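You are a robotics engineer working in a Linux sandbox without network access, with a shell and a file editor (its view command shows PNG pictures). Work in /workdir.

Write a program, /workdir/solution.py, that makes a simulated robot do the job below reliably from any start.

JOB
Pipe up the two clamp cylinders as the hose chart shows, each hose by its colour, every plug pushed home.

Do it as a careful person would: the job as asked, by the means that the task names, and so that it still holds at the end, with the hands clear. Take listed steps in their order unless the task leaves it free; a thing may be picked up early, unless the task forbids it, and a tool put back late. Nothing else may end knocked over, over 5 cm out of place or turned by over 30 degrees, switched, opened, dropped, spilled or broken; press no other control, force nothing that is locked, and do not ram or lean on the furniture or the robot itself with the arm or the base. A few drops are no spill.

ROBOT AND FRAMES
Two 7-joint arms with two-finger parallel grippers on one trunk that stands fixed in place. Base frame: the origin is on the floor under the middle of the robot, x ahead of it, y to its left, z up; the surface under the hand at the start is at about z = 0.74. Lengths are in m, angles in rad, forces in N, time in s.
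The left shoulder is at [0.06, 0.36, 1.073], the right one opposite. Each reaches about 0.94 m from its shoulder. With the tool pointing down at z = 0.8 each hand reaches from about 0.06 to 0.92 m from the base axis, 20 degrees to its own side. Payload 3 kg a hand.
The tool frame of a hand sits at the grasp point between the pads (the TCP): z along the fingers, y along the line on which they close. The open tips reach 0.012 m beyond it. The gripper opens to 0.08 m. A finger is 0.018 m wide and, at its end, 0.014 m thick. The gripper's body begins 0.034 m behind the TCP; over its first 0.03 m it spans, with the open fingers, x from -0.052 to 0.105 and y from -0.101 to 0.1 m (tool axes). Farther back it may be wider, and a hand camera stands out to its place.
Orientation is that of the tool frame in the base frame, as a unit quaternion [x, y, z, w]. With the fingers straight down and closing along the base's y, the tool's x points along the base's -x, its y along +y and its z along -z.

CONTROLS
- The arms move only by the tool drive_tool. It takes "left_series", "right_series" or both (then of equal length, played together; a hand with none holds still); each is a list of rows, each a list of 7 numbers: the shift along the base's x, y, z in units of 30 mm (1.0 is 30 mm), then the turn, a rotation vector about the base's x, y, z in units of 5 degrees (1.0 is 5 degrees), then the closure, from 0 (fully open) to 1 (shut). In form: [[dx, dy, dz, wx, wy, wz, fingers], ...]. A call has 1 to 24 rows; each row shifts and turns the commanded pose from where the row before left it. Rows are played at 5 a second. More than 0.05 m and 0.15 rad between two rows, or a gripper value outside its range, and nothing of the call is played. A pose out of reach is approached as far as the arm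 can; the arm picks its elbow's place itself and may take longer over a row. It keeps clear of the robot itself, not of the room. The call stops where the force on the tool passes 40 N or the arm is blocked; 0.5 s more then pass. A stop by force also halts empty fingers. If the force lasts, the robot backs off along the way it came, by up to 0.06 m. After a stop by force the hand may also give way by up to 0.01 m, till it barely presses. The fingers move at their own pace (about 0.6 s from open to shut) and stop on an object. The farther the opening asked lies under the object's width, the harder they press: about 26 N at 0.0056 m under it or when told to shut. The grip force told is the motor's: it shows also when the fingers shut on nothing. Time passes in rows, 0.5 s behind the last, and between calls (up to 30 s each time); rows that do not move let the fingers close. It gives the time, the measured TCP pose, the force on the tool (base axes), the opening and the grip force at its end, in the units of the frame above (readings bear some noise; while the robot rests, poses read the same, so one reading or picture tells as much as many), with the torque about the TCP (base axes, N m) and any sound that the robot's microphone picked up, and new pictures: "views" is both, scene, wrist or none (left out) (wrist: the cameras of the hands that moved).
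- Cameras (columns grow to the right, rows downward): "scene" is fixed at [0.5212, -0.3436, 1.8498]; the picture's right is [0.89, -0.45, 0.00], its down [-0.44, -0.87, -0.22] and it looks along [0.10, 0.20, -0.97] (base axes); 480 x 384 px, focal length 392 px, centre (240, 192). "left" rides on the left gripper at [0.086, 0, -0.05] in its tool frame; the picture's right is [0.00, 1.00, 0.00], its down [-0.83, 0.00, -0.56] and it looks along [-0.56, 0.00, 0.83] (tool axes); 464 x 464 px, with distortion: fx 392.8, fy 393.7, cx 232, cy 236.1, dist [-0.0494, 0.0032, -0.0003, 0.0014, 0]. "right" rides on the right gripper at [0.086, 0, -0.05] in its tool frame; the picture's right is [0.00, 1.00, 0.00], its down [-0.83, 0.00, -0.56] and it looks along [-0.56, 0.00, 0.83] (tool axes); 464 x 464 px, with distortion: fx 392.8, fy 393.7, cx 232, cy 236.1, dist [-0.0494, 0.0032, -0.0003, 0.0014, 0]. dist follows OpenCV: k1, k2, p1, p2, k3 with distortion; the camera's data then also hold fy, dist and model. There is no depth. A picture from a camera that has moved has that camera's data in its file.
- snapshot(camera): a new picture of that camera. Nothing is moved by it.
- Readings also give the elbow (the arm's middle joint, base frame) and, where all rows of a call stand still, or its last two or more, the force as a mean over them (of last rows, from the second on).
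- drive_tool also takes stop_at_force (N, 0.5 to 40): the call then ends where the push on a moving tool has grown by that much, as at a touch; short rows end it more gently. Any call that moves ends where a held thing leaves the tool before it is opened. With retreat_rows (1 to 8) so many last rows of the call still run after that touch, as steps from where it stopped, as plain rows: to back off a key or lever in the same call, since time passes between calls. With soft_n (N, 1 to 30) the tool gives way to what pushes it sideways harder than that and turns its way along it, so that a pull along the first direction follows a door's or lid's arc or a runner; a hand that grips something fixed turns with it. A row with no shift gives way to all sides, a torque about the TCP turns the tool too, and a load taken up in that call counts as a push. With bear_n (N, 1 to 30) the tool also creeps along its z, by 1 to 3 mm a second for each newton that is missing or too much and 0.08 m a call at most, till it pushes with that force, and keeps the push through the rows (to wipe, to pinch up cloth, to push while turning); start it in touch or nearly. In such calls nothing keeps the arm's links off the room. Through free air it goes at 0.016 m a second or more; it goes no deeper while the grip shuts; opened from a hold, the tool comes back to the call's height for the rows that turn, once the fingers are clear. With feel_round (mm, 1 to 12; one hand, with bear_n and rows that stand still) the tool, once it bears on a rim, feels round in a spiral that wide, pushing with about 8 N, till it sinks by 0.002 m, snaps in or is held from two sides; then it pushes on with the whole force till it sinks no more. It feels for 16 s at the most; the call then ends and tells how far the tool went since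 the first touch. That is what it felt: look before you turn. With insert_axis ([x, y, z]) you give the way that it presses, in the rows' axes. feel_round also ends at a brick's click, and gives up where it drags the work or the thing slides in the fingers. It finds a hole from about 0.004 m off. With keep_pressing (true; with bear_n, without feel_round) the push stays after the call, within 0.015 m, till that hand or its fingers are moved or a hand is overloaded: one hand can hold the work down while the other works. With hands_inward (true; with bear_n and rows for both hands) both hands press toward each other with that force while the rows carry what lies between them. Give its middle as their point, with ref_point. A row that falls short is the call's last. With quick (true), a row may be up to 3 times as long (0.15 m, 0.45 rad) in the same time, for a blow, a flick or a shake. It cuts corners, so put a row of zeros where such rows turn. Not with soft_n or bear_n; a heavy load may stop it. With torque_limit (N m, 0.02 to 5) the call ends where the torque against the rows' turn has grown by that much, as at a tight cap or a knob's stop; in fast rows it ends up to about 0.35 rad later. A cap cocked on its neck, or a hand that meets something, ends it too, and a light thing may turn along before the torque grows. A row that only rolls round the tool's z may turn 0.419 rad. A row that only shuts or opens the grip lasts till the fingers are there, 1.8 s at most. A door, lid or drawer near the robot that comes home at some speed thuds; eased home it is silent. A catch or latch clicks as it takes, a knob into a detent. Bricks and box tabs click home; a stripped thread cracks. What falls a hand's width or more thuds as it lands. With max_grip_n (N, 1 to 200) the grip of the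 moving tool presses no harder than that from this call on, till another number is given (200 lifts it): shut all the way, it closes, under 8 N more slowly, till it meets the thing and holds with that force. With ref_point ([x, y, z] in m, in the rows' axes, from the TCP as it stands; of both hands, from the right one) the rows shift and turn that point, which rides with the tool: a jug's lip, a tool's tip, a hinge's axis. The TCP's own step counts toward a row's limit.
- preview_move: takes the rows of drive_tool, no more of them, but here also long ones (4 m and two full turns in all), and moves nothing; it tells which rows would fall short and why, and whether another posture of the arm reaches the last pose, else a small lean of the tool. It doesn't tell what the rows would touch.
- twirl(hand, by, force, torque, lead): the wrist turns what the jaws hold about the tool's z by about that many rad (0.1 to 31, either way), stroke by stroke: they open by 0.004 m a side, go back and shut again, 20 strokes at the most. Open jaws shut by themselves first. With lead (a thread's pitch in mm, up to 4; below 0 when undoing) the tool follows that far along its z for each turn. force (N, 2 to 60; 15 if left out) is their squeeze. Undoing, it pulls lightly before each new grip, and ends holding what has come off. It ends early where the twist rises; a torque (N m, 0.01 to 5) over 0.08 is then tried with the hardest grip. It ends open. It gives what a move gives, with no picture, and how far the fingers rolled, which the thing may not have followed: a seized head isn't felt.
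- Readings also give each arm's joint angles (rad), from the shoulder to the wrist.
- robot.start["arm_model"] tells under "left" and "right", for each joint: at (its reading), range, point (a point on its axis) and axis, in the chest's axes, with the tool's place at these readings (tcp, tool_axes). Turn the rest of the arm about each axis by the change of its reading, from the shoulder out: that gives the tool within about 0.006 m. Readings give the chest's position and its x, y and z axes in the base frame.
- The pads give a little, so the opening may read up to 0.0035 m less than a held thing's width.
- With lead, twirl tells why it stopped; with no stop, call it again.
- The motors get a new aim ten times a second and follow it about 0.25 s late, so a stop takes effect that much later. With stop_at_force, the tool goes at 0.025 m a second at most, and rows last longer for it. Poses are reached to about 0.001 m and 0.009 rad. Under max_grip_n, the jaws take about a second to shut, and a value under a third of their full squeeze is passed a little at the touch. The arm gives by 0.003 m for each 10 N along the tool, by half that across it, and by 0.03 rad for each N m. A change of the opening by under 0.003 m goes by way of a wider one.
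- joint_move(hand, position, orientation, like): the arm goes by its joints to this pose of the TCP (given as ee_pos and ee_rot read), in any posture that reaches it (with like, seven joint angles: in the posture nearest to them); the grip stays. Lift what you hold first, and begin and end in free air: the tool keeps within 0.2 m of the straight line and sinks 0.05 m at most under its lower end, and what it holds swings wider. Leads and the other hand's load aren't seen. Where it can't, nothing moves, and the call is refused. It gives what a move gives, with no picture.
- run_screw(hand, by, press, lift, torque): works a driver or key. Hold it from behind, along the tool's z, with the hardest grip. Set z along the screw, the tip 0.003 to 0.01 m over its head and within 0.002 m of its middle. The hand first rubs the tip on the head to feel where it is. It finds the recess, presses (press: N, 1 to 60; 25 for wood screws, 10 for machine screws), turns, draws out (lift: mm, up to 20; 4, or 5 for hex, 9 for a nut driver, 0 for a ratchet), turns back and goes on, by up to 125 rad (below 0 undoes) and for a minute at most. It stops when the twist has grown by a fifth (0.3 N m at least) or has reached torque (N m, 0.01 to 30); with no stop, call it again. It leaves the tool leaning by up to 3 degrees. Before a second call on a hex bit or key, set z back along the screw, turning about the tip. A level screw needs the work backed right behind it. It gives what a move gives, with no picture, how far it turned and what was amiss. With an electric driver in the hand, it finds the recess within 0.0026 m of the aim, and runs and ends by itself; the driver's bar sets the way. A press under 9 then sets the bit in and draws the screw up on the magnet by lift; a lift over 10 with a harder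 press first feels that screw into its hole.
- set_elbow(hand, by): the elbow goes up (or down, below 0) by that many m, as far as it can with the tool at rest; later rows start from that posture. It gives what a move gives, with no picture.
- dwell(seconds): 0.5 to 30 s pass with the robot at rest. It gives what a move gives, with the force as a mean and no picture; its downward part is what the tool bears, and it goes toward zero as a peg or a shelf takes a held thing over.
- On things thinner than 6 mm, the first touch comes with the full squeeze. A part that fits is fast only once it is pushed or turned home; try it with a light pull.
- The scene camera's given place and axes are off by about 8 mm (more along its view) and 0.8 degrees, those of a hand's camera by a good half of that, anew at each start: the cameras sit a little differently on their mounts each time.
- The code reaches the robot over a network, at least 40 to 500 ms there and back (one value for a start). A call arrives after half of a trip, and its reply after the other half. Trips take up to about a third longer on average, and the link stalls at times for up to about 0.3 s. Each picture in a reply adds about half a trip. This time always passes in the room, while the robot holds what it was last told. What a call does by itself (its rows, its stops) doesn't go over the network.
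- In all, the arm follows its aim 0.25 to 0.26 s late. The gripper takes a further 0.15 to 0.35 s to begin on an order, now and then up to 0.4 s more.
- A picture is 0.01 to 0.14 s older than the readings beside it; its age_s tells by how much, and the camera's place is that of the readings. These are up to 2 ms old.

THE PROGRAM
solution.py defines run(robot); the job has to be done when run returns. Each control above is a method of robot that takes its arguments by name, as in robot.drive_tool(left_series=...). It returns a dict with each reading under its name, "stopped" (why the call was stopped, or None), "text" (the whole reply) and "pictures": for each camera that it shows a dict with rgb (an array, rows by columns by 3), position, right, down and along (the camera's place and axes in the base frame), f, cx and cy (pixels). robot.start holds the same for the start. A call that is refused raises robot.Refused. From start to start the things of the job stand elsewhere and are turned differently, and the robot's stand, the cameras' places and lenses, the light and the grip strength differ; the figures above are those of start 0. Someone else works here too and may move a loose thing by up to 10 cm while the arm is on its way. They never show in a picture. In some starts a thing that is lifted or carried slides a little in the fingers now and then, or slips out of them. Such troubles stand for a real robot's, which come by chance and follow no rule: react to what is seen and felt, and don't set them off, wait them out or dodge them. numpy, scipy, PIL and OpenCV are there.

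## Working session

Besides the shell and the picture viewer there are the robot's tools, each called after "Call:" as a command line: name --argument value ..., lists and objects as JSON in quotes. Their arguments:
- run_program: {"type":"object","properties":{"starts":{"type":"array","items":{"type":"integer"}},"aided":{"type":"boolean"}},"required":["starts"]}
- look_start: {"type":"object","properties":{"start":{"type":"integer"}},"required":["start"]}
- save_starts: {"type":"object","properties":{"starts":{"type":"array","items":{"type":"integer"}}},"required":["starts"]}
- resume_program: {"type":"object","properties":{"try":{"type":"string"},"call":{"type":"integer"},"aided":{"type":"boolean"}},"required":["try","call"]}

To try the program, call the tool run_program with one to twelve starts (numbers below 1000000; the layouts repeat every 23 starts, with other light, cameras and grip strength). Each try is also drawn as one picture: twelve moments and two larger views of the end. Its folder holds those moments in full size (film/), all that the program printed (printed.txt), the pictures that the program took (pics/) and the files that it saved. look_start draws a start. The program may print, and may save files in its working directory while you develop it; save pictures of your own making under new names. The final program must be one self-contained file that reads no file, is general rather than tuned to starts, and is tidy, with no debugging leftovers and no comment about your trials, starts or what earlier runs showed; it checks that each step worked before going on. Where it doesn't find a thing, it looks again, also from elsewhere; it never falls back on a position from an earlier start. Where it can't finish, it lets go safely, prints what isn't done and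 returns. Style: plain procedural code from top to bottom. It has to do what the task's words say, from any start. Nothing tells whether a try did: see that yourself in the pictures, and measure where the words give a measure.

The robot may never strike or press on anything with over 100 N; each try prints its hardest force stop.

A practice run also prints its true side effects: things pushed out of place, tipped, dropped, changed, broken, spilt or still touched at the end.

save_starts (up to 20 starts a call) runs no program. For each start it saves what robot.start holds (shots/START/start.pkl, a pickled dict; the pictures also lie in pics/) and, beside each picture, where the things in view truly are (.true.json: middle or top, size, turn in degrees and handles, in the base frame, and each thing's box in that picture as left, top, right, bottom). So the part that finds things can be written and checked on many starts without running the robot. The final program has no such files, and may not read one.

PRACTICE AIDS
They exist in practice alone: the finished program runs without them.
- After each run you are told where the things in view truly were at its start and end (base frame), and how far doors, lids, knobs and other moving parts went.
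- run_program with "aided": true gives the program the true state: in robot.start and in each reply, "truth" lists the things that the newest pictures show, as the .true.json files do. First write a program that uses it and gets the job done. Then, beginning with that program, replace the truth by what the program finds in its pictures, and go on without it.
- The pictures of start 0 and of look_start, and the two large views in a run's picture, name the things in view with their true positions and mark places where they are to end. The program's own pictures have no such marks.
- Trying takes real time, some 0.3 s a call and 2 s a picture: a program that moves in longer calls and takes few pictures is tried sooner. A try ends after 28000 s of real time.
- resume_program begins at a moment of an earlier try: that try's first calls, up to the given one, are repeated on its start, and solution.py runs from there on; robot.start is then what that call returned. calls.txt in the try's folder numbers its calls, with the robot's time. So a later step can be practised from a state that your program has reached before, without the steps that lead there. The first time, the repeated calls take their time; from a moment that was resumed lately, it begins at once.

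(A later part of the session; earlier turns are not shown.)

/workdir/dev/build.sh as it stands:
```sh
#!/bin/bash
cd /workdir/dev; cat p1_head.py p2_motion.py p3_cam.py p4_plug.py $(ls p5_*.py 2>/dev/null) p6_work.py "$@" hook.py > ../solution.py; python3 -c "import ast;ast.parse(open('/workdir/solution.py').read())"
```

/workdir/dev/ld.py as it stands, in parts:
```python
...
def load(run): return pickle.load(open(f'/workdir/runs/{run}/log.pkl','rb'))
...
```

```bash
cd /workdir/dev && head -c 28000 p6_work.py
```

```text
# ---------------------------------------------------------------- picking a hose up

def survey(cell, back, aside):
    """Pictures of the whole bench from above; a filled port that doesn't show its hose counts as empty again."""
    views = []
    for ys in ((0.5, 0.0), (0.25, -0.25), (0.0, -0.5)):
        move(cell, {hand: [([cell["rail"][0] - back, y + aside, cell["table"] + 0.28], (0, -10, 0))]
                    for hand, y in zip(HANDS, ys)})
        views += [look(cell, hand) for hand in HANDS]
    park(cell, *HANDS)
    x, y = np.meshgrid([-0.05, -0.02], np.linspace(-0.008, 0.008, 17))
    for colour in COLOURS:
        for port in filled_ports(cell, colour):
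            points = from_rail(cell["rail"], np.dstack([x, y + PORTS[port], 0 * x]))
            if max(sample(v, colour_map(cell, v, colour), points).max(axis=0).min() for v in views) < 0.4:
                note("EMPTY AGAIN", port)
                cell["home"].remove(port)
    return views


def filled_ports(cell, colour):
    return [port for port in cell["chart"][colour] if port in cell["home"]]


def open_colours(cell):
    return [colour for colour in COLOURS if len(filled_ports(cell, colour)) < 2]


def hits_rail(cell, place, angles, ports=None):
    """Whether the gripper at a pose would touch the rail or the plugs in these ports (the filled ones)."""
    body = [[x, y, -0.034] for x in np.linspace(-0.032, 0.032, 5) for y in np.linspace(-0.1, 0.1, 21)]
    body += [[x, y, -0.036] for x in np.linspace(0.045, 0.105, 5) for y in np.linspace(-0.025, 0.025, 5)]
    body += [[x, y, z] for x in (-0.009, 0.009) for y in (-0.025, 0, 0.025) for z in (-0.02, 0.0, 0.012)]
    plugs = [[[-0.037, PORTS[port] - 0.007, -0.03], [0, PORTS[port] + 0.009, 0.007]] for port in ports or cell["home"]]
    boxes = np.array([*RAIL_BOXES, *plugs])
    points = to_rail(cell["rail"], place + attitude(angles).apply(body))[:, None]
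    return ((points > boxes[:, 0] - 0.004) & (points < boxes[:, 1] + 0.002)).all(axis=2).any()


def grasp_pose(hand, plug, yaw=None, depth=0.0078):
    """The tool's pose round a plug's sleeve, with the plug's axis a depth beyond the grasp point."""
    centre, axis = plug
    if yaw is None:
        yaw = (np.degrees(np.arctan2(axis[1], axis[0])) + 180 + 20 * SIDE[hand]) % 360 - 180 - 20 * SIDE[hand]
    ahead = axis @ [np.cos(np.radians(yaw)), np.sin(np.radians(yaw)), 0]
    angles = np.array([yaw, LEAN + np.degrees(np.arctan2(axis[2], ahead)), 0])
    return centre - attitude(angles).apply([-0.002, 0, depth]), angles


def lying_plugs(cell, points, shade):
    """The plugs in one colour's map of the bench, the surest first, each with the pixel where its hose begins."""
    plugs = []
    for score, at, direction in spot_plugs(shade):
        x, y, _ = to_rail(cell["rail"], points[at])
        if score > 0.6 and (x < 0.075 or not -0.38 < y < 0.25):
            root = np.clip(np.round(at - 0.024e3 * np.array(direction)).astype(int), 0, np.array(shade.shape) - 1)
            plugs.append(((points[at], rail_axes(cell["rail"]) @ [*direction, 0]), tuple(root)))
    return plugs


def crowding(clutter, middle, axis, length, width):
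    """A cost for what lies in a rectangle on the bench."""
    offset = clutter - middle
    inside = (np.abs(offset @ axis) < length / 2) & (np.abs(offset @ np.cross(UP, axis)) < width / 2)
    return min(inside.sum() / 15, 4)


def nudge_poses(plug, push):
    """Where shut fingers come down beside a plug to push it, where they end, and their attitude."""
    way = unit(push)
    angles = np.array([np.degrees(np.arctan2(*(way * np.sign(way[0]))[1::-1])), LEAN, 0])
    start = plug[0] - 0.022 * way - attitude(angles).apply([0, 0, 0.0075])
    return start, start + push + 0.006 * way, angles


def plug_options(cell, plug, clutter):
    """The ways to grasp a plug, where it lies or after a nudge to one side, each with a cost."""
    centre, axis = plug
    options = []
    for length in (0, 0.02, -0.02, 0.035, -0.035, 0.05, -0.05, 0.07, -0.07, 0.09, -0.09):
        push = length * np.cross(UP, axis)
        target = centre + push
        margin = [0.006 * bool(length), 0, 0]
        cost = crowding(clutter, target, axis, 0.024, 0.054)
        cost += 3 * sum(np.linalg.norm(centre - p) < 0.015 and np.allclose(push, q, atol=0.012) for p, q in cell["tried"])
        if length:
            start, end, angles = nudge_poses(plug, push)
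            if to_rail(cell["rail"], target)[0] < -0.18 or hits_rail(cell, start, angles) or hits_rail(cell, end, angles):
                continue
            cost += 2 + 15 * abs(length) + crowding(clutter, (start + end) / 2, axis, 0.032, abs(length) + 0.028)
        for hand in HANDS:
            place, angles = grasp_pose(hand, (target, axis))
            if not hits_rail(cell, place + margin, angles):
                outer = not -0.32 < to_rail(cell["rail"], target)[1] < 0.24 and not length
                options.append({"hand": hand, "plug": plug, "push": push,
                                "safe": outer and not hits_rail(cell, place, angles, PORTS),
                                "cost": cost + (axis[1] * SIDE[hand] < 0) + 8 * max(0.15 - target[1] * SIDE[hand], 0)})
    return options


def choose_plug(cell, views):
    """The plug that is best taken next: in reach, with room for the fingers, its hose on top.

    A half-fitted hose goes first, then one that the loops of fitted hoses would come to cover.
    """
    points, maps = bench_maps(cell, views)
    masks = {colour: cv2.dilate((maps[colour] > 0.5).astype(np.uint8), np.ones((3, 3))) for colour in COLOURS}
    loops = np.max([masks[colour] * bool(filled_ports(cell, colour)) for colour in COLOURS], axis=0)
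    clutter = points[np.max(list(maps.values()), axis=0) > 0.5]
    options = []
    for colour in open_colours(cell):
        filled = filled_ports(cell, colour)
        ends = lying_plugs(cell, points, maps[colour])[:2 - len(filled)]
        pieces = cv2.connectedComponents(masks[colour] | loops)[1]
        labels = {pieces[root] for _, root in ends}
        on_top = len(ends) == 2 and len(labels) == 1 and 0 not in labels
        caught = not on_top or (loops & np.isin(pieces, list(labels))).any()
        ways = []
        for (centre, axis), _ in ends:
            far_end = max([plug[0] for plug, _ in ends], key=lambda p: np.linalg.norm(p - centre))
            far_end = far_end if len(ends) == 2 else centre - SPAN * axis
            near = clutter[np.linalg.norm(clutter - centre, axis=1) < 0.13]
            near = near[np.abs((near - centre) @ np.cross(UP, axis)) > 0.0095]
            ways += [dict(way, colour=colour, caught=caught, far_end=far_end)
                     for way in plug_options(cell, (centre, axis), near)]
        rank = 2 * (not on_top) + 3 * max(abs(PORTS[port]) for port in cell["chart"][colour])
        rank -= 4 * (not any(way["safe"] for way in ways)) + 8 * len(filled)
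        options += [dict(way, cost=way["cost"] + rank) for way in ways]
    for option in sorted(options, key=lambda o: o["cost"]):
        if in_reach(cell, option["hand"], *grasp_pose(option["hand"], option["plug"])):
            return option
    return None


def touch_down(cell, hand, place):
    """Lower the fingertips gently to the bench; False if they land on something else."""
    if go(cell, hand, place + 0.003 * UP, speed=0.02, stop_at_force=3):
        go(cell, hand, place - 0.0005 * UP, speed=0.004, stop_at_force=2)
    note("touch", tool_pose(cell, hand)[0] - place)
    return tool_pose(cell, hand)[0][2] < place[2] + 0.0025


def nudge(cell, hand, plug, push):
    """Push a lying plug sideways with the shut fingers, to where it can be grasped."""
    start, end, angles = nudge_poses(plug, push)
    cell["grip"][hand] = 0.99
    if move(cell, {hand: [(start + 0.17 * UP, angles), (start + 0.025 * UP, angles)]}) and touch_down(cell, hand, start):
        move(cell, {hand: [(start + 0.0015 * UP, angles), (end + 0.0015 * UP, angles)]}, speed=0.025, stop_at_force=8)
        shift(cell, hand, -0.006 * unit(push))
    park(cell, hand)


def sight_frame(view, plug):
    """Axes along the line of sight to a plug, across the plug, and along it in the picture."""
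    sight = unit(plug[0] - view["place"])
    aside = unit(np.cross(sight, plug[1]))
    return np.array([sight, aside, np.cross(aside, sight)])


def take_lying(cell, hand, colour, plug):
    """Look at a lying plug from two heights and grasp its sleeve."""
    cell["grip"][hand] = 1 - 0.022 / 0.08
    place, angles = grasp_pose(hand, plug)
    if not move(cell, {hand: [(place + 0.17 * UP, angles), (place + 0.09 * UP, angles)]}):
        return False
    views = [look(cell, hand)]
    found = search_plane(cell, views[0], colour, plug[0], np.eye(3)[:2], 0.03)
    if not found:
        return False
    place, angles = grasp_pose(hand, found[0])
    if hits_rail(cell, place, angles) or not go(cell, hand, place + 0.035 * UP, angles):
        return False
    views.append(look(cell, hand))
    frame = sight_frame(views[0], found[0])
    (centre, axis), support = trace_plug(views, (found[0][0] - 0.005 * frame[0], found[0][1]), frame,
                                         [0.012, 0.003, 0.004, 0.15, 0.3])
    note("lying", hand, colour, (centre, axis), support)
    centre = centre - 0.001 * frame[0]
    centre[2] = max(centre[2], cell["table"] + 0.007)
    place, angles = grasp_pose(hand, (centre, axis))
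    if support < 0.33 or hits_rail(cell, place, angles) or not settle(cell, hand, place + 0.012 * UP, angles):
        return False
    return touch_down(cell, hand, place) and shut_on(cell, hand, colour, (centre, axis))


def shut_on(cell, hand, colour, plug):
    """Shut the fingers on a plug and note how it sits between them."""
    set_grip(cell, hand, 0)
    centre, axis = in_tool(tool_pose(cell, hand), plug)
    cell["held"][hand] = (centre * [1, 0, 1], unit(axis * [1, 0, 1]))
    return check_held(cell, hand, colour, 9)


def check_held(cell, hand, colour, doubt):
    """Whether a hand still holds its plug; a picture that beats the doubt tells where it has slid to."""
    if not holding(cell, hand):
        return False
    view, pose = look(cell, hand), tool_pose(cell, hand)
    plug = in_base(pose, cell["held"][hand])
    aside = pose[1].apply([0, 1, 0])
    frame = np.array([plug[1], aside, np.cross(plug[1], aside)])
    _, unmoved = trace_plug([view], plug, frame, [0.002, 0.001, 0.002, 0.03, 0.12])
    slid, support = trace_plug([view], plug, frame, [0.012, 0.002, 0.008, 0.06, 0.4])
    note("believed", hand, colour, plug, unmoved)
    note("held", hand, colour, slid, support)
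    if support > unmoved + doubt:
        note("SLID")
        cell["held"][hand] = in_tool(pose, slid)
    return True


def hang_hose(cell, hand, far_end, caught):
    """Draw a hose out from under others if need be, and raise it over its far end till that hangs free."""
    side, rail = SIDE[hand], cell["rail"]
    if caught:
        edge = max([side * PORTS[port] for port in cell["home"]] + [0.1]) + 0.06
        out = from_rail(rail, [-0.11, side * (edge + SPAN), 0.05])
        out[1] = side * np.clip(side * out[1], side * cell["aim"][hand][0][1], 0.72)
        if not go(cell, hand, out, (90 * side, LEAN, 0), speed=0.12, stop_at_force=8):
            return False
        far_end = out + (far_end - out) * min(1, SPAN / np.linalg.norm(far_end - out))
    foot = np.array([np.clip(far_end[0], rail[0] - 0.15, rail[0] - 0.08), side * max(side * far_end[1], 0.1), cell["table"]])
    away = (cell["aim"][hand][0] - far_end) * [1, 1, 0]
    top = foot + [0, 0.06 * side, 0.335]
    way = [(far_end * [1, 1, 0] + cell["table"] * UP + 0.9 * away + 0.15 * UP, cell["angles"][hand]),
           (foot + 0.6 * away + 0.27 * UP, cell["angles"][hand]),
           (top + 0.15 * away - 0.015 * UP, (90 * side, LEAN, 0)), (top, (90 * side, LEAN, 0))]
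    return move(cell, {hand: way}, speed=0.12) and lift_off(cell, hand)


def lift_off(cell, hand):
    """Raise a hose that just touches the bench so slowly that it doesn't swing."""
    place = cell["aim"][hand][0]
    return go(cell, hand, [place[0], place[1], cell["table"] + 0.385], speed=0.012)


# ---------------------------------------------------------------- taking the second plug

def sight_hanging(cell, view, colour, guess):
    """Where the line of sight to a hanging plug passes the height that it is expected at."""
    found = [p for p in search_plane(cell, view, colour, guess, np.eye(3)[[0, 2]], 0.09) if p[1][2] < -0.7]
    if not found:
        return None
    sight = found[0][0] - view["place"]
    return view["place"] + sight * (guess[2] - view["place"][2]) / sight[2]


def watch_hanging(cell, hand, colour, guess):
    """A picture of a hanging plug, its place at the expected height, and how far it swings."""
    views = []
    for _ in range(4):
        views.append(look(cell, hand))
        time.sleep(0.1)
    places = [sight_hanging(cell, view, colour, guess) for view in views]
    note("sights", *places)
    if any(place is None for place in places):
        return views[0], guess, np.inf
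    middle = np.argmin(np.linalg.norm(places - np.mean(places, axis=0), axis=1))
    return views[middle], places[middle], np.linalg.norm(np.ptp(places, axis=0))


def hanging_place(cell, holder):
    """Where a hand holds a hose out to the other one, and about where its lower plug then hangs."""
    above = np.array([cell["rail"][0] - 0.125, 0.16 * SIDE[holder], cell["table"] + 0.44])
    return above, above - [0, 0.058 * SIDE[holder], 0.335]


def steady(cell, holder):
    """Stop a hanging hose from swinging: let its end touch the bench, and lift it off again."""
    above, _ = hanging_place(cell, holder)
    return go(cell, holder, above - 0.115 * UP, (90 * SIDE[holder], LEAN, 0), speed=0.1) and lift_off(cell, holder)


def take_hanging(cell, holder, colour):
    """Hold a hanging hose out to the other hand, which takes its lower plug from the side."""
    hand, side = OTHER[holder], SIDE[holder]
    above, guess = hanging_place(cell, holder)
    if not go(cell, holder, above, (90 * side, LEAN, 0), speed=0.1, ease=22):
        return False
    cell["grip"][hand] = 0.1
    place, angles = grasp_pose(hand, (guess, -UP), -90 * side, 0.004)
    back = attitude(angles).apply([0, 0, -1])
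    station = place + 0.11 * back + [-0.03, 0, 0]
    if not go(cell, hand, station + [0, -0.08 * side, 0.08], angles):
        return False
    for attempt in range(5):
        if not go(cell, hand, station, angles) or not holding(cell, holder):
            return False
        far, centre, swing = watch_hanging(cell, hand, colour, guess)
        if swing > 0.004 + 0.002 * attempt:
            note("SWING", swing)
            if not (steady(cell, holder) and go(cell, holder, above, ease=16)):
                return False
            continue
        views, frame = [far], sight_frame(far, (centre, -UP))
        for turn, distance in ((35, 0.07), (0, 0.04)):
            if not go(cell, hand, *grasp_pose(hand, (centre, -UP), -(90 + turn) * side, distance)):
                return False
            views.append(look(cell, hand))
        plumb, bent = (trace_plug(views, (centre, -UP), frame, [0.018, 0.003, 0.004, *lean])
                       for lean in ((0.25, 0.02), (0.5, 0.8)))
        plug, support = bent if bent[1] > plumb[1] + 0.08 else plumb
        note("bent", bent[1] - plumb[1])
        note("hanging", hand, colour, plug, support)
        if support < 0.33:
            continue
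        if not settle(cell, hand, *grasp_pose(hand, plug, -90 * side, 0.004)):
            return False
        if shut_on(cell, hand, colour, plug):
            return level_hose(cell, holder)
        set_grip(cell, hand, 0.072)
    return False


def level_hose(cell, upper):
    """Swing a hose that two hands hold upright down to lie level between them."""
    lower, side = OTHER[upper], SIDE[upper]
    start, span = cell["aim"][lower][0], cell["aim"][upper][0] - cell["aim"][lower][0]
    end = np.array([cell["rail"][0] - 0.125, -0.15 * side, cell["table"] + 0.16])
    ways = {upper: [], lower: []}
    for s in np.linspace(0, 1, 5)[1:]:
        place = start + s * (end - start)
        slope = (1 - s) * np.arctan2(span[2], side * span[1])
        length = (1 - s) * np.linalg.norm(span) + s * 0.3
        ways[lower].append((place, (1 - s) * cell["angles"][lower] + s * np.array([-90 * side, CARRY, 0])))
        ways[upper].append((place + length * np.array([0, side * np.cos(slope), np.sin(slope)]), (90 * side, CARRY, 0)))
    return move(cell, ways, speed=0.15)


# ---------------------------------------------------------------- plugging in

def plugging_pose(cell, hand, port, gap, roll):
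    """The tool's pose that has the held plug's tip a gap before a port.

    The hand leans back far enough for its body to clear the solenoids and the gauge.
    """
    centre, axis = cell["held"][hand]
    pitch = np.clip(np.degrees(np.arctan2(axis[2], -axis[0])), LEAN, 35)
    angles = np.array([np.degrees(cell["rail"][3]), pitch, roll])
    return from_rail(cell["rail"], [-gap, PORTS[port], 0]) - attitude(angles).apply(centre + TIP * axis), angles


def push_home(cell, hand, spiral):
    """Feel the held plug into the port before it and push; True if it then withstands a light pull."""
    inward = rail_axes(cell["rail"])[:, 0]
    drive(cell, {hand: [[0, 0, 0, 0, 0, 0, 1]] * 10}, bear_n=18, insert_axis=inward.tolist(), feel_round=spiral)
    take_bearings(cell, hand)
    proof = 5 if "snap" in cell["reply"]["text"] else 13
    note("pushed", proof, to_rail(cell["rail"], in_base(tool_pose(cell, hand), cell["held"][hand])[0]))
    home = cell["aim"][hand][0]
    for _ in range(6):
        shift(cell, hand, -0.0015 * inward)
        note("pull", cell["reply"][hand + "_force"])
        if cell["reply"][hand + "_force"] @ inward > proof:
            go(cell, hand, home)
            return True
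    return False


def beside_port(cell, port, side, height):
    """An easy pose for the free end of a hose that is plugged into a port."""
    return from_rail(cell["rail"], [-0.135, PORTS[port] + 0.265 * side, height]), (70 * side, CARRY, 0)


def plug_in(cell, hand, colour, port):
    """Bring the held plug to a port and push it home; the other hand follows with its end."""
    other, side = OTHER[hand], SIDE[hand]
    rolls = -side * np.array([0, 7, 14, 20])
    roll = next((r for r in rolls if in_reach(cell, hand, *plugging_pose(cell, hand, port, -0.022, r))), rolls[-1])
    place, angles = plugging_pose(cell, hand, port, 0.012, roll)
    ways = {hand: [(place + [-0.025, 0, 0.08], angles), (place, angles)]}
    if holding(cell, other):
        ways[other] = [beside_port(cell, port, -side, height) for height in (0.1, 0.05)]
    if not move(cell, ways, speed=0.15):
        return False
    note("port", port, roll)
    for spiral, doubt in ((4, 0.15), (6, 0.02), (8, 0.02)):
        if not check_held(cell, hand, colour, doubt) or not settle(cell, hand, *plugging_pose(cell, hand, port, 0.004, roll)):
            return False
        if push_home(cell, hand, spiral):
            cell["home"].add(port)
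            let_go(cell, hand)
            return True
        note("MISSED")
        go(cell, hand, *plugging_pose(cell, hand, port, 0.015, roll))
    return False


def let_go(cell, hand):
    """Open the fingers just enough, draw them off and park the hand."""
    set_grip(cell, hand, 0.021)
    shift(cell, hand, cell["aim"][hand][1].apply([0, 0, -0.06]))
    park(cell, hand)


def hang_again(cell, holder):
    """Raise a held hose by one end so that it hangs again; the other hand lets go of its end."""
    hand, side = OTHER[holder], SIDE[holder]
    above, below = hanging_place(cell, holder)
    if holding(cell, hand):
        level = {h: [([above[0], 0.15 * SIDE[h], cell["table"] + 0.16], (90 * SIDE[h], CARRY, 0))] for h in HANDS}
        place, angles = grasp_pose(hand, (below + 0.004 * UP, -UP), -90 * side, 0.004)
        level[holder].append((above, (90 * side, LEAN, 0)))
        level[hand].append((place, angles))
        move(cell, level, speed=0.15)
    if cell["aim"][hand][0][1] * SIDE[hand] < 0.4 or cell["grip"][hand] == 1:
        let_go(cell, hand)
    return holding(cell, holder) and go(cell, holder, above, (90 * side, LEAN, 0), speed=0.1) and steady(cell, holder)


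def lay_down(cell, colour):
    """Put what a hand still holds of a hose back on the bench, well clear of its edge, and park both hands."""
    holder = next((hand for hand in HANDS if holding(cell, hand)), None)
    if holder:
        side, (x, _, z) = SIDE[holder], cell["rail"][:3]
        filled = filled_ports(cell, colour)
        if filled:
            side = np.sign(sum(PORTS[port] - PORTS[filled[0]] for port in cell["chart"][colour]))
            way = [beside_port(cell, filled[0], side, height) for height in (0.08, 0)]
        elif cell["aim"][holder][0][2] < z + 0.08 and not holding(cell, OTHER[holder]):
            way = []
        else:
            hang_again(cell, holder)
            way = [([x + dx, y * side, z + dz], (yaw * side, LEAN, 0)) for dx, y, dz, yaw in
                   ((-0.085, 0.3, 0.35, 90), (-0.075, 0.34, 0.26, 90), (-0.04, 0.5, 0.14, 80), (0, 0.6, 0, 75))]
        if not way or move(cell, {holder: way}, speed=0.08):
            go(cell, holder, [*cell["aim"][holder][0][:2], cell["table"] + 0.016], speed=0.02, stop_at_force=3)
    for hand in HANDS:
        if cell["grip"][hand] == 1:
            let_go(cell, hand)
    park(cell, *HANDS)


def fit_hose(cell, choice):
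    """Pick a hose up by the chosen plug and plug in its loose ends."""
    colour, holder = choice["colour"], choice["hand"]
    if not take_lying(cell, holder, colour, choice["plug"]) or not shift(cell, holder, 0.04 * UP, speed=0.1):
        return False
    empty = [port for port in cell["chart"][colour] if port not in cell["home"]]
    if len(empty) == 1:
        return plug_in(cell, holder, colour, empty[0])
    if not hang_hose(cell, holder, choice["far_end"], choice["caught"]):
        return False
    ports = dict(zip(HANDS, sorted(empty, key=PORTS.get, reverse=True)))
    first, second = sorted(HANDS, key=lambda h: -SIDE[h] * from_rail(cell["rail"], [0, PORTS[ports[h]], 0])[1])
    for _ in range(3):
        if take_hanging(cell, holder, colour) and plug_in(cell, first, colour, ports[first]):
            return holding(cell, second) and plug_in(cell, second, colour, ports[second])
        holder = next((hand for hand in (second, first) if holding(cell, hand)), None)
        note("RETRY", holder)
        if holder is None or not hang_again(cell, holder):
            break
    return False


def fit_hoses(cell):
    """Look the bench over and deal with one hose after another, till all are fitted or none can be taken."""
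    vantage = 0
    for _ in range(30):
        views = survey(cell, *VANTAGES[vantage])
        if not open_colours(cell):
            return
        choice = choose_plug(cell, views)
        if choice is None:
            note("NO CHOICE")
            vantage += 1
            if vantage == len(VANTAGES):
                return
            continue
        vantage = 0
        note("choice", choice)
        cell["tried"].append((choice["plug"][0], choice["push"]))
        if choice["push"].any():
            note("NUDGE", choice["colour"], choice["plug"][0], choice["push"])
            nudge(cell, choice["hand"], choice["plug"], choice["push"])
        elif not fit_hose(cell, choice):
            note("FAILED", choice["colour"])
            lay_down(cell, choice["colour"])


def new_cell(robot):
    """All that the program knows about the robot and the bench."""
    cell = {"robot": robot, "reply": robot.start, "table": 0.74, "rail": None, "chart": None, "home": set(),
            "tried": [], "white": {}, "held": {}, "aim": {}, "angles": {hand: np.zeros(3) for hand in HANDS},
            "mount": {hand: np.zeros(6) for hand in HANDS}, "grip": {hand: 0.0 for hand in HANDS},
            "posture": {hand: robot.start[hand + "_joint angles"] for hand in HANDS}}
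    take_bearings(cell, *HANDS)
    return cell


def run(robot):
    cell = new_cell(robot)
    if not any(find_rail(cell) for _ in range(2)):
        print("Not done: the ports were not found, so no hose is fitted.")
        return
    cell["chart"] = read_chart(cell)
    if cell["chart"] is None:
        print("Not done: the hose chart could not be read, so no hose is fitted.")
        return
    fit_hoses(cell)
    for colour in open_colours(cell):
        empty = [port for port in cell["chart"][colour] if port not in cell["home"]]
        print(f"Not done: the {colour} hose is not home in {' and '.join(empty)}.")
    if not open_colours(cell):
        print("All five hoses are fitted as the chart shows.")
```

```bash
cd /workdir/dev && tail -c +28001 p6_work.py
```

```text
(no output)
```

```bash
cd /workdir/dev && cat mkres.py; cat rep.sh ev.sh; ls; ls ../runs | tail -30; ls ../runs/017_start2310; ls ../runs/017_start2310/pics | tail -8
```

```text
# mkres.py RUN N script.py : builds solution.py that resumes with the cell logged at or before call N and runs script's main(cell)
import sys,pickle,base64,subprocess
run,n,script=sys.argv[1],int(sys.argv[2]),sys.argv[3]
L=pickle.load(open(f'/workdir/runs/{run}/log.pkl','rb'))
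c=[e for e in L if e['n']<=n][-1]['cell']
c.setdefault('posture',{h:L[0]['last'][h+'_joint angles'] for h in ('left','right')})
open('/tmp/res.py','w').write(open(script).read()+f'''

def run(robot):
    import pickle,base64
    cell=new_cell(robot)
    cell.update(pickle.loads(base64.b64decode({base64.b64encode(pickle.dumps(c))!r})))
    for h in HANDS:
        w=robot.start[h+'_width']; cell['grip'][h]=1 if w<0.016 else 1-min(w,0.08)/0.08
        cell['angles'][h]=np.array([0.,0,0]) if w>0.07 else cell['angles'][h]
    take_bearings(cell,*HANDS)
    main(cell)
''')
subprocess.run(['./build.sh','/tmp/res.py'])
#!/bin/bash
# unusual events of runs
for d in /workdir/runs/$1_start*; do echo "== $(basename $d) $(head -c 200 $d/printed.txt | tr '\n' ' ')"
sed -E 's/(\| )?stops so far: [0-9]+, the hardest at [0-9]+ N( \|)?//' $d/dev.txt | grep -vE " (bent|port|lying|touch|believed|held|sights|hanging|pushed|pull|choice|chart) |force on the tool changed|heard: snap|: *$" | cut -c1-${2:-170} | head -${3:-14}; done
#!/bin/bash
# ev.sh RUN FROM TO : dev.txt lines between two call numbers
sed -E 's/(\| )?stops so far: [0-9]+, the hardest at [0-9]+ N( \|)?//; s/the force on the tool changed.*//' /workdir/runs/$1/dev.txt | grep -vE ": *$| sights " | awk -v a=$2 -v b=$3 '{n=$1; sub("#","",n); if (n+0>=a && n+0<=b) print}' | cut -c1-${4:-190}
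base.py
build.sh
c0.npy
c1.py
e1.py
e2.py
e3.py
e4.py
ev.sh
hook.py
keep_011.py
ld.py
m1.py
m2.py
m3.py
mkres.py
mont.py
old_p4.py
p1_head.py
p2_motion.py
p3_cam.py
p4_plug.py
p5_chart.py
p5_edge.py
p6_work.py
panels.pkl
rep.sh
t1.py
t10.py
t11.py
t12.py
t13.py
t14.py
t15.py
t2.py
t3.py
t4.py
t5.py
t6.py
t7.py
t8.py
t9.py
012_start3
012_start4
012_start5
012_start6
012_start7
012_start8
013_start0
013_start10
013_start13
013_start8
014_start1010
014_start2033
014_start23
014_start3021
014_start4002
014_start5005
015_start1010
016_start1010
017_start2301
017_start2302
017_start2303
017_start2304
017_start2305
017_start2306
017_start2307
017_start2310
017_start2311
017_start2312
017_start2313
017_start2315
calls.txt
dev.txt
film
film.png
log.pkl
pics
printed.txt
solution.py
450_left.json
450_left.png
451_right.json
451_right.png
453_left.json
453_left.png
454_right.json
454_right.png
```

```bash
cd /workdir/dev && cut -c1-220 ../runs/017_start2310/dev.txt | sed -n 1,90p; nproc; free -g
```

```text
#59 t=90.8 choice {'hand': 'left', 'plug': ([0.608, 0.0745, 0.7472], [-0.3409, 0.9401, 0.0]), 'push': [-0.0, -0.0, 0.0], 'safe': False, 'cost': -2.8801, 'colour': 'white', 'caught': False, 'far_end': [0.7336, -0.2676, 0.
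note failed lying 'function' object is not iterable
   #67 t=109.4 drive_tool: stopped in row 5 (left hand): the force on the tool changed by as much as was asked; the commanded pose now lies on the row's line, as far along as the tool got
#67 t=109.4 touch [-0.0, -0.0009, 0.0008]
note failed believed 'function' object is not iterable
note failed held 'function' object is not iterable
#80 t=135.6 sights [0.6393, 0.0994, 0.8452] [0.6393, 0.0994, 0.8452] [0.6393, 0.0994, 0.8452] [0.6393, 0.0993, 0.8452]
#84 t=140.1 bent 0.054099999368190765
note failed hanging 'function' object is not iterable
note failed believed 'function' object is not iterable
note failed held 'function' object is not iterable
#92 t=156.1 port HEEL B 0
note failed believed 'function' object is not iterable
note failed held 'function' object is not iterable
   #96 t=164.8 drive_tool: the right tool went since the first touch: [0.0089, 0.0, 0.0017] | heard: snap | stopped in row 10 (right hand): it sank and bears again, or is held from two sides; the commanded pose is now th
#96 t=164.8 pushed 5 [-0.0184, -0.1721, 0.0016]
#97 t=165.6 pull [2.4, 1.0, -0.5]
#98 t=166.4 pull [7.0, 1.9, -2.1]
#105 t=178.0 port 4 0
note failed believed 'function' object is not iterable
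note failed held 'function' object is not iterable
   #109 t=184.7 drive_tool: the left tool went since the first touch: [0.0081, 0.0002, 0.0009] | heard: snap | stopped in row 10 (left hand): it sank and bears again, or is held from two sides; the commanded pose is now 
#109 t=184.7 pushed 5 [-0.0159, -0.0354, 0.0009]
#110 t=185.5 pull [2.6, -0.6, -1.3]
#111 t=186.2 pull [7.0, -1.3, -1.1]
#115 t=192.9 unwind left [1.014, -0.223, -1.227, 2.292, -0.26, 0.941, -0.051]
#128 t=210.3 choice {'hand': 'right', 'plug': ([0.6854, -0.4236, 0.7472], [-0.0883, -0.9961, 0.0]), 'push': [0.0, -0.0, 0.0], 'safe': True, 'cost': 0.576, 'colour': 'yellow', 'caught': True, 'far_end': [0.7168, -0.0646, 
note failed lying 'function' object is not iterable
   #137 t=226.6 drive_tool: stopped in row 5 (right hand): the force on the tool changed by as much as was asked; the commanded pose now lies on the row's line, as far along as the tool got
#137 t=226.6 touch [0.0003, 0.0009, 0.0004]
note failed believed 'function' object is not iterable
note failed held 'function' object is not iterable
#150 t=256.3 sights [0.6405, -0.1001, 0.8452] [0.6396, -0.1001, 0.8452] [0.6405, -0.1001, 0.8452] [0.6405, -0.1001, 0.8452]
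#154 t=260.7 bent 0.048500001430511475
note failed hanging 'function' object is not iterable
note failed believed 'function' object is not iterable
note failed held 'function' object is not iterable
#162 t=277.7 port TOE A 0
note failed believed 'function' object is not iterable
note failed held 'function' object is not iterable
   #167 t=286.0 drive_tool: the left tool went since the first touch: [0.0062, 0.0001, -0.0001] | heard: snap | stopped in row 10 (left hand): it sank and bears again, or is held from two sides; the commanded pose is now
#167 t=286.0 pushed 5 [-0.0174, 0.1914, 0.0006]
#168 t=286.8 pull [3.4, 0.2, -0.8]
#169 t=287.6 pull [6.4, 0.0, -1.7]
#176 t=299.9 port 2 0
note failed believed 'function' object is not iterable
note failed held 'function' object is not iterable
   #179 t=310.5 drive_tool: the right tool went since the first touch: [0.0066, -0.0002, 0.0005] | heard: snap | stopped in row 10 (right hand): it sank and bears again, or is held from two sides; the commanded pose is n
#179 t=310.5 pushed 5 [-0.0173, 0.0349, 0.0012]
#180 t=311.3 pull [3.1, 1.7, -0.7]
#181 t=312.1 pull [9.0, 3.1, -2.0]
#197 t=334.5 choice {'hand': 'left', 'plug': ([0.6876, 0.5624, 0.7472], [0.2599, 0.9656, 0.0]), 'push': [-0.0, 0.0, 0.0], 'safe': True, 'cost': 2.384, 'colour': 'green', 'caught': True, 'far_end': [0.5914, 0.2051, 0.7472
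note failed lying 'function' object is not iterable
   #205 t=349.9 drive_tool: stopped in row 5 (left hand): the force on the tool changed by as much as was asked; the commanded pose now lies on the row's line, as far along as the tool got
#205 t=349.9 touch [0.0006, 0.0008, 0.0003]
note failed believed 'function' object is not iterable
note failed held 'function' object is not iterable
#218 t=380.4 sights [0.6383, 0.0993, 0.8452] [0.6383, 0.0993, 0.8452] [0.6383, 0.0993, 0.8452] [0.6383, 0.0993, 0.8452]
#222 t=385.5 bent 0.07559999823570251
note failed hanging 'function' object is not iterable
note failed believed 'function' object is not iterable
note failed held 'function' object is not iterable
#229 t=400.4 port 3 0
note failed believed 'function' object is not iterable
note failed held 'function' object is not iterable
   #234 t=407.6 drive_tool: the left tool went since the first touch: [0.0068, -0.0002, 0.0004] | heard: snap | stopped in row 10 (left hand): it sank and bears again, or is held from two sides; the commanded pose is now
#234 t=407.6 pushed 5 [-0.0188, -0.0003, 0.001]
#235 t=408.3 pull [3.0, 0.5, -0.6]
#236 t=409.1 pull [8.2, -1.9, -2.1]
#243 t=422.4 port HEEL A 0
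note failed believed 'function' object is not iterable
note failed held 'function' object is not iterable
   #248 t=429.9 drive_tool: the right tool went since the first touch: [0.0064, 0.0, -0.0001] | heard: snap | stopped in row 10 (right hand): it sank and bears again, or is held from two sides; the commanded pose is now 
#248 t=429.9 pushed 5 [-0.0172, -0.1282, 0.0005]
#249 t=430.6 pull [2.2, 1.0, -1.1]
#250 t=431.4 pull [6.8, 0.6, -1.9]
#266 t=455.5 choice {'hand': 'left', 'plug': ([0.6415, 0.4995, 0.7472], [0.2599, 0.9656, 0.0]), 'push': [-0.0, 0.0, 0.0], 'safe': True, 'cost': 0.444, 'colour': 'blue', 'caught': True, 'far_end': [0.6501, 0.1415, 0.7472]
note failed lying 'function' object is not iterable
#275 t=470.2 touch [0.001, 0.0003, 0.0006]
note failed believed 'function' object is not iterable
note failed held 'function' object is not iterable
#288 t=503.1 sights [0.6418, 0.1011, 0.8452] [0.6417, 0.1011, 0.8452] [0.6415, 0.1002, 0.8452] [0.6415, 0.1002, 0.8452]
#292 t=507.4 bent 0.04610000178217888
note failed hanging 'function' object is not iterable
note failed believed 'function' object is not iterable
note failed held 'function' object is not iterable
#300 t=523.3 port TOE B 0
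note failed believed 'function' object is not iterable
note failed held 'function' object is not iterable
   #305 t=531.2 drive_tool: the left tool went since the first touch: [0.0062, -0.0004, 0.0002] | heard: snap | stopped in row 10 (left hand): it sank and bears again, or is held from two sides; the commanded pose is now
2
               total        used        free      shared  buff/cache   available
Mem:               3           0           3           0           0           3
Swap:              0           0           0
```

```bash
cd /workdir/dev && python3 - <<'E'
import pickle,cv2,numpy as np
L=pickle.load(open('../runs/017_start2310/log.pkl','rb'))
e=[e for e in L if 'read_chart' in e['stack']][0]
a=list(e['pictures'].values())[0]['rgb']
last=L[-6:]
ims=[list(x['pictures'].values())[0]['rgb'] for x in last]
top=cv2.resize(a,None,fx=2,fy=2,interpolation=cv2.INTER_CUBIC)
side=np.vstack([ims[2],ims[4]])
cv2.imwrite('/workdir/v/a.png',np.hstack([top,side])[...,::-1])
E
for d in ../runs/017_start*; do echo $(basename $d) $(grep -o "'colour': '[a-z]*'" $d/dev.txt | cut -d"'" -f4 | tr '\n' ' ') $(grep -c . $d/dev.txt); done; grep choice ../runs/017_start2310/dev.txt | head -1 | cut -c1-100
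```

```text
017_start2301 blue green white yellow red 122
017_start2302 white yellow green blue red 122
017_start2303 green blue white yellow red 121
017_start2304 green blue white yellow red 121
017_start2305 green white yellow blue red 121
017_start2306 green white yellow red blue 124
017_start2307 green white blue red yellow 122
017_start2310 white yellow green blue red 125
017_start2311 green blue white yellow red 123
017_start2312 green white red blue yellow 122
017_start2313 green blue white yellow yellow red 128
017_start2315 green white yellow blue red 124
#59 t=90.8 choice {'hand': 'left', 'plug': ([0.608, 0.0745, 0.7472], [-0.3409, 0.9401, 0.0]), 'push'
```

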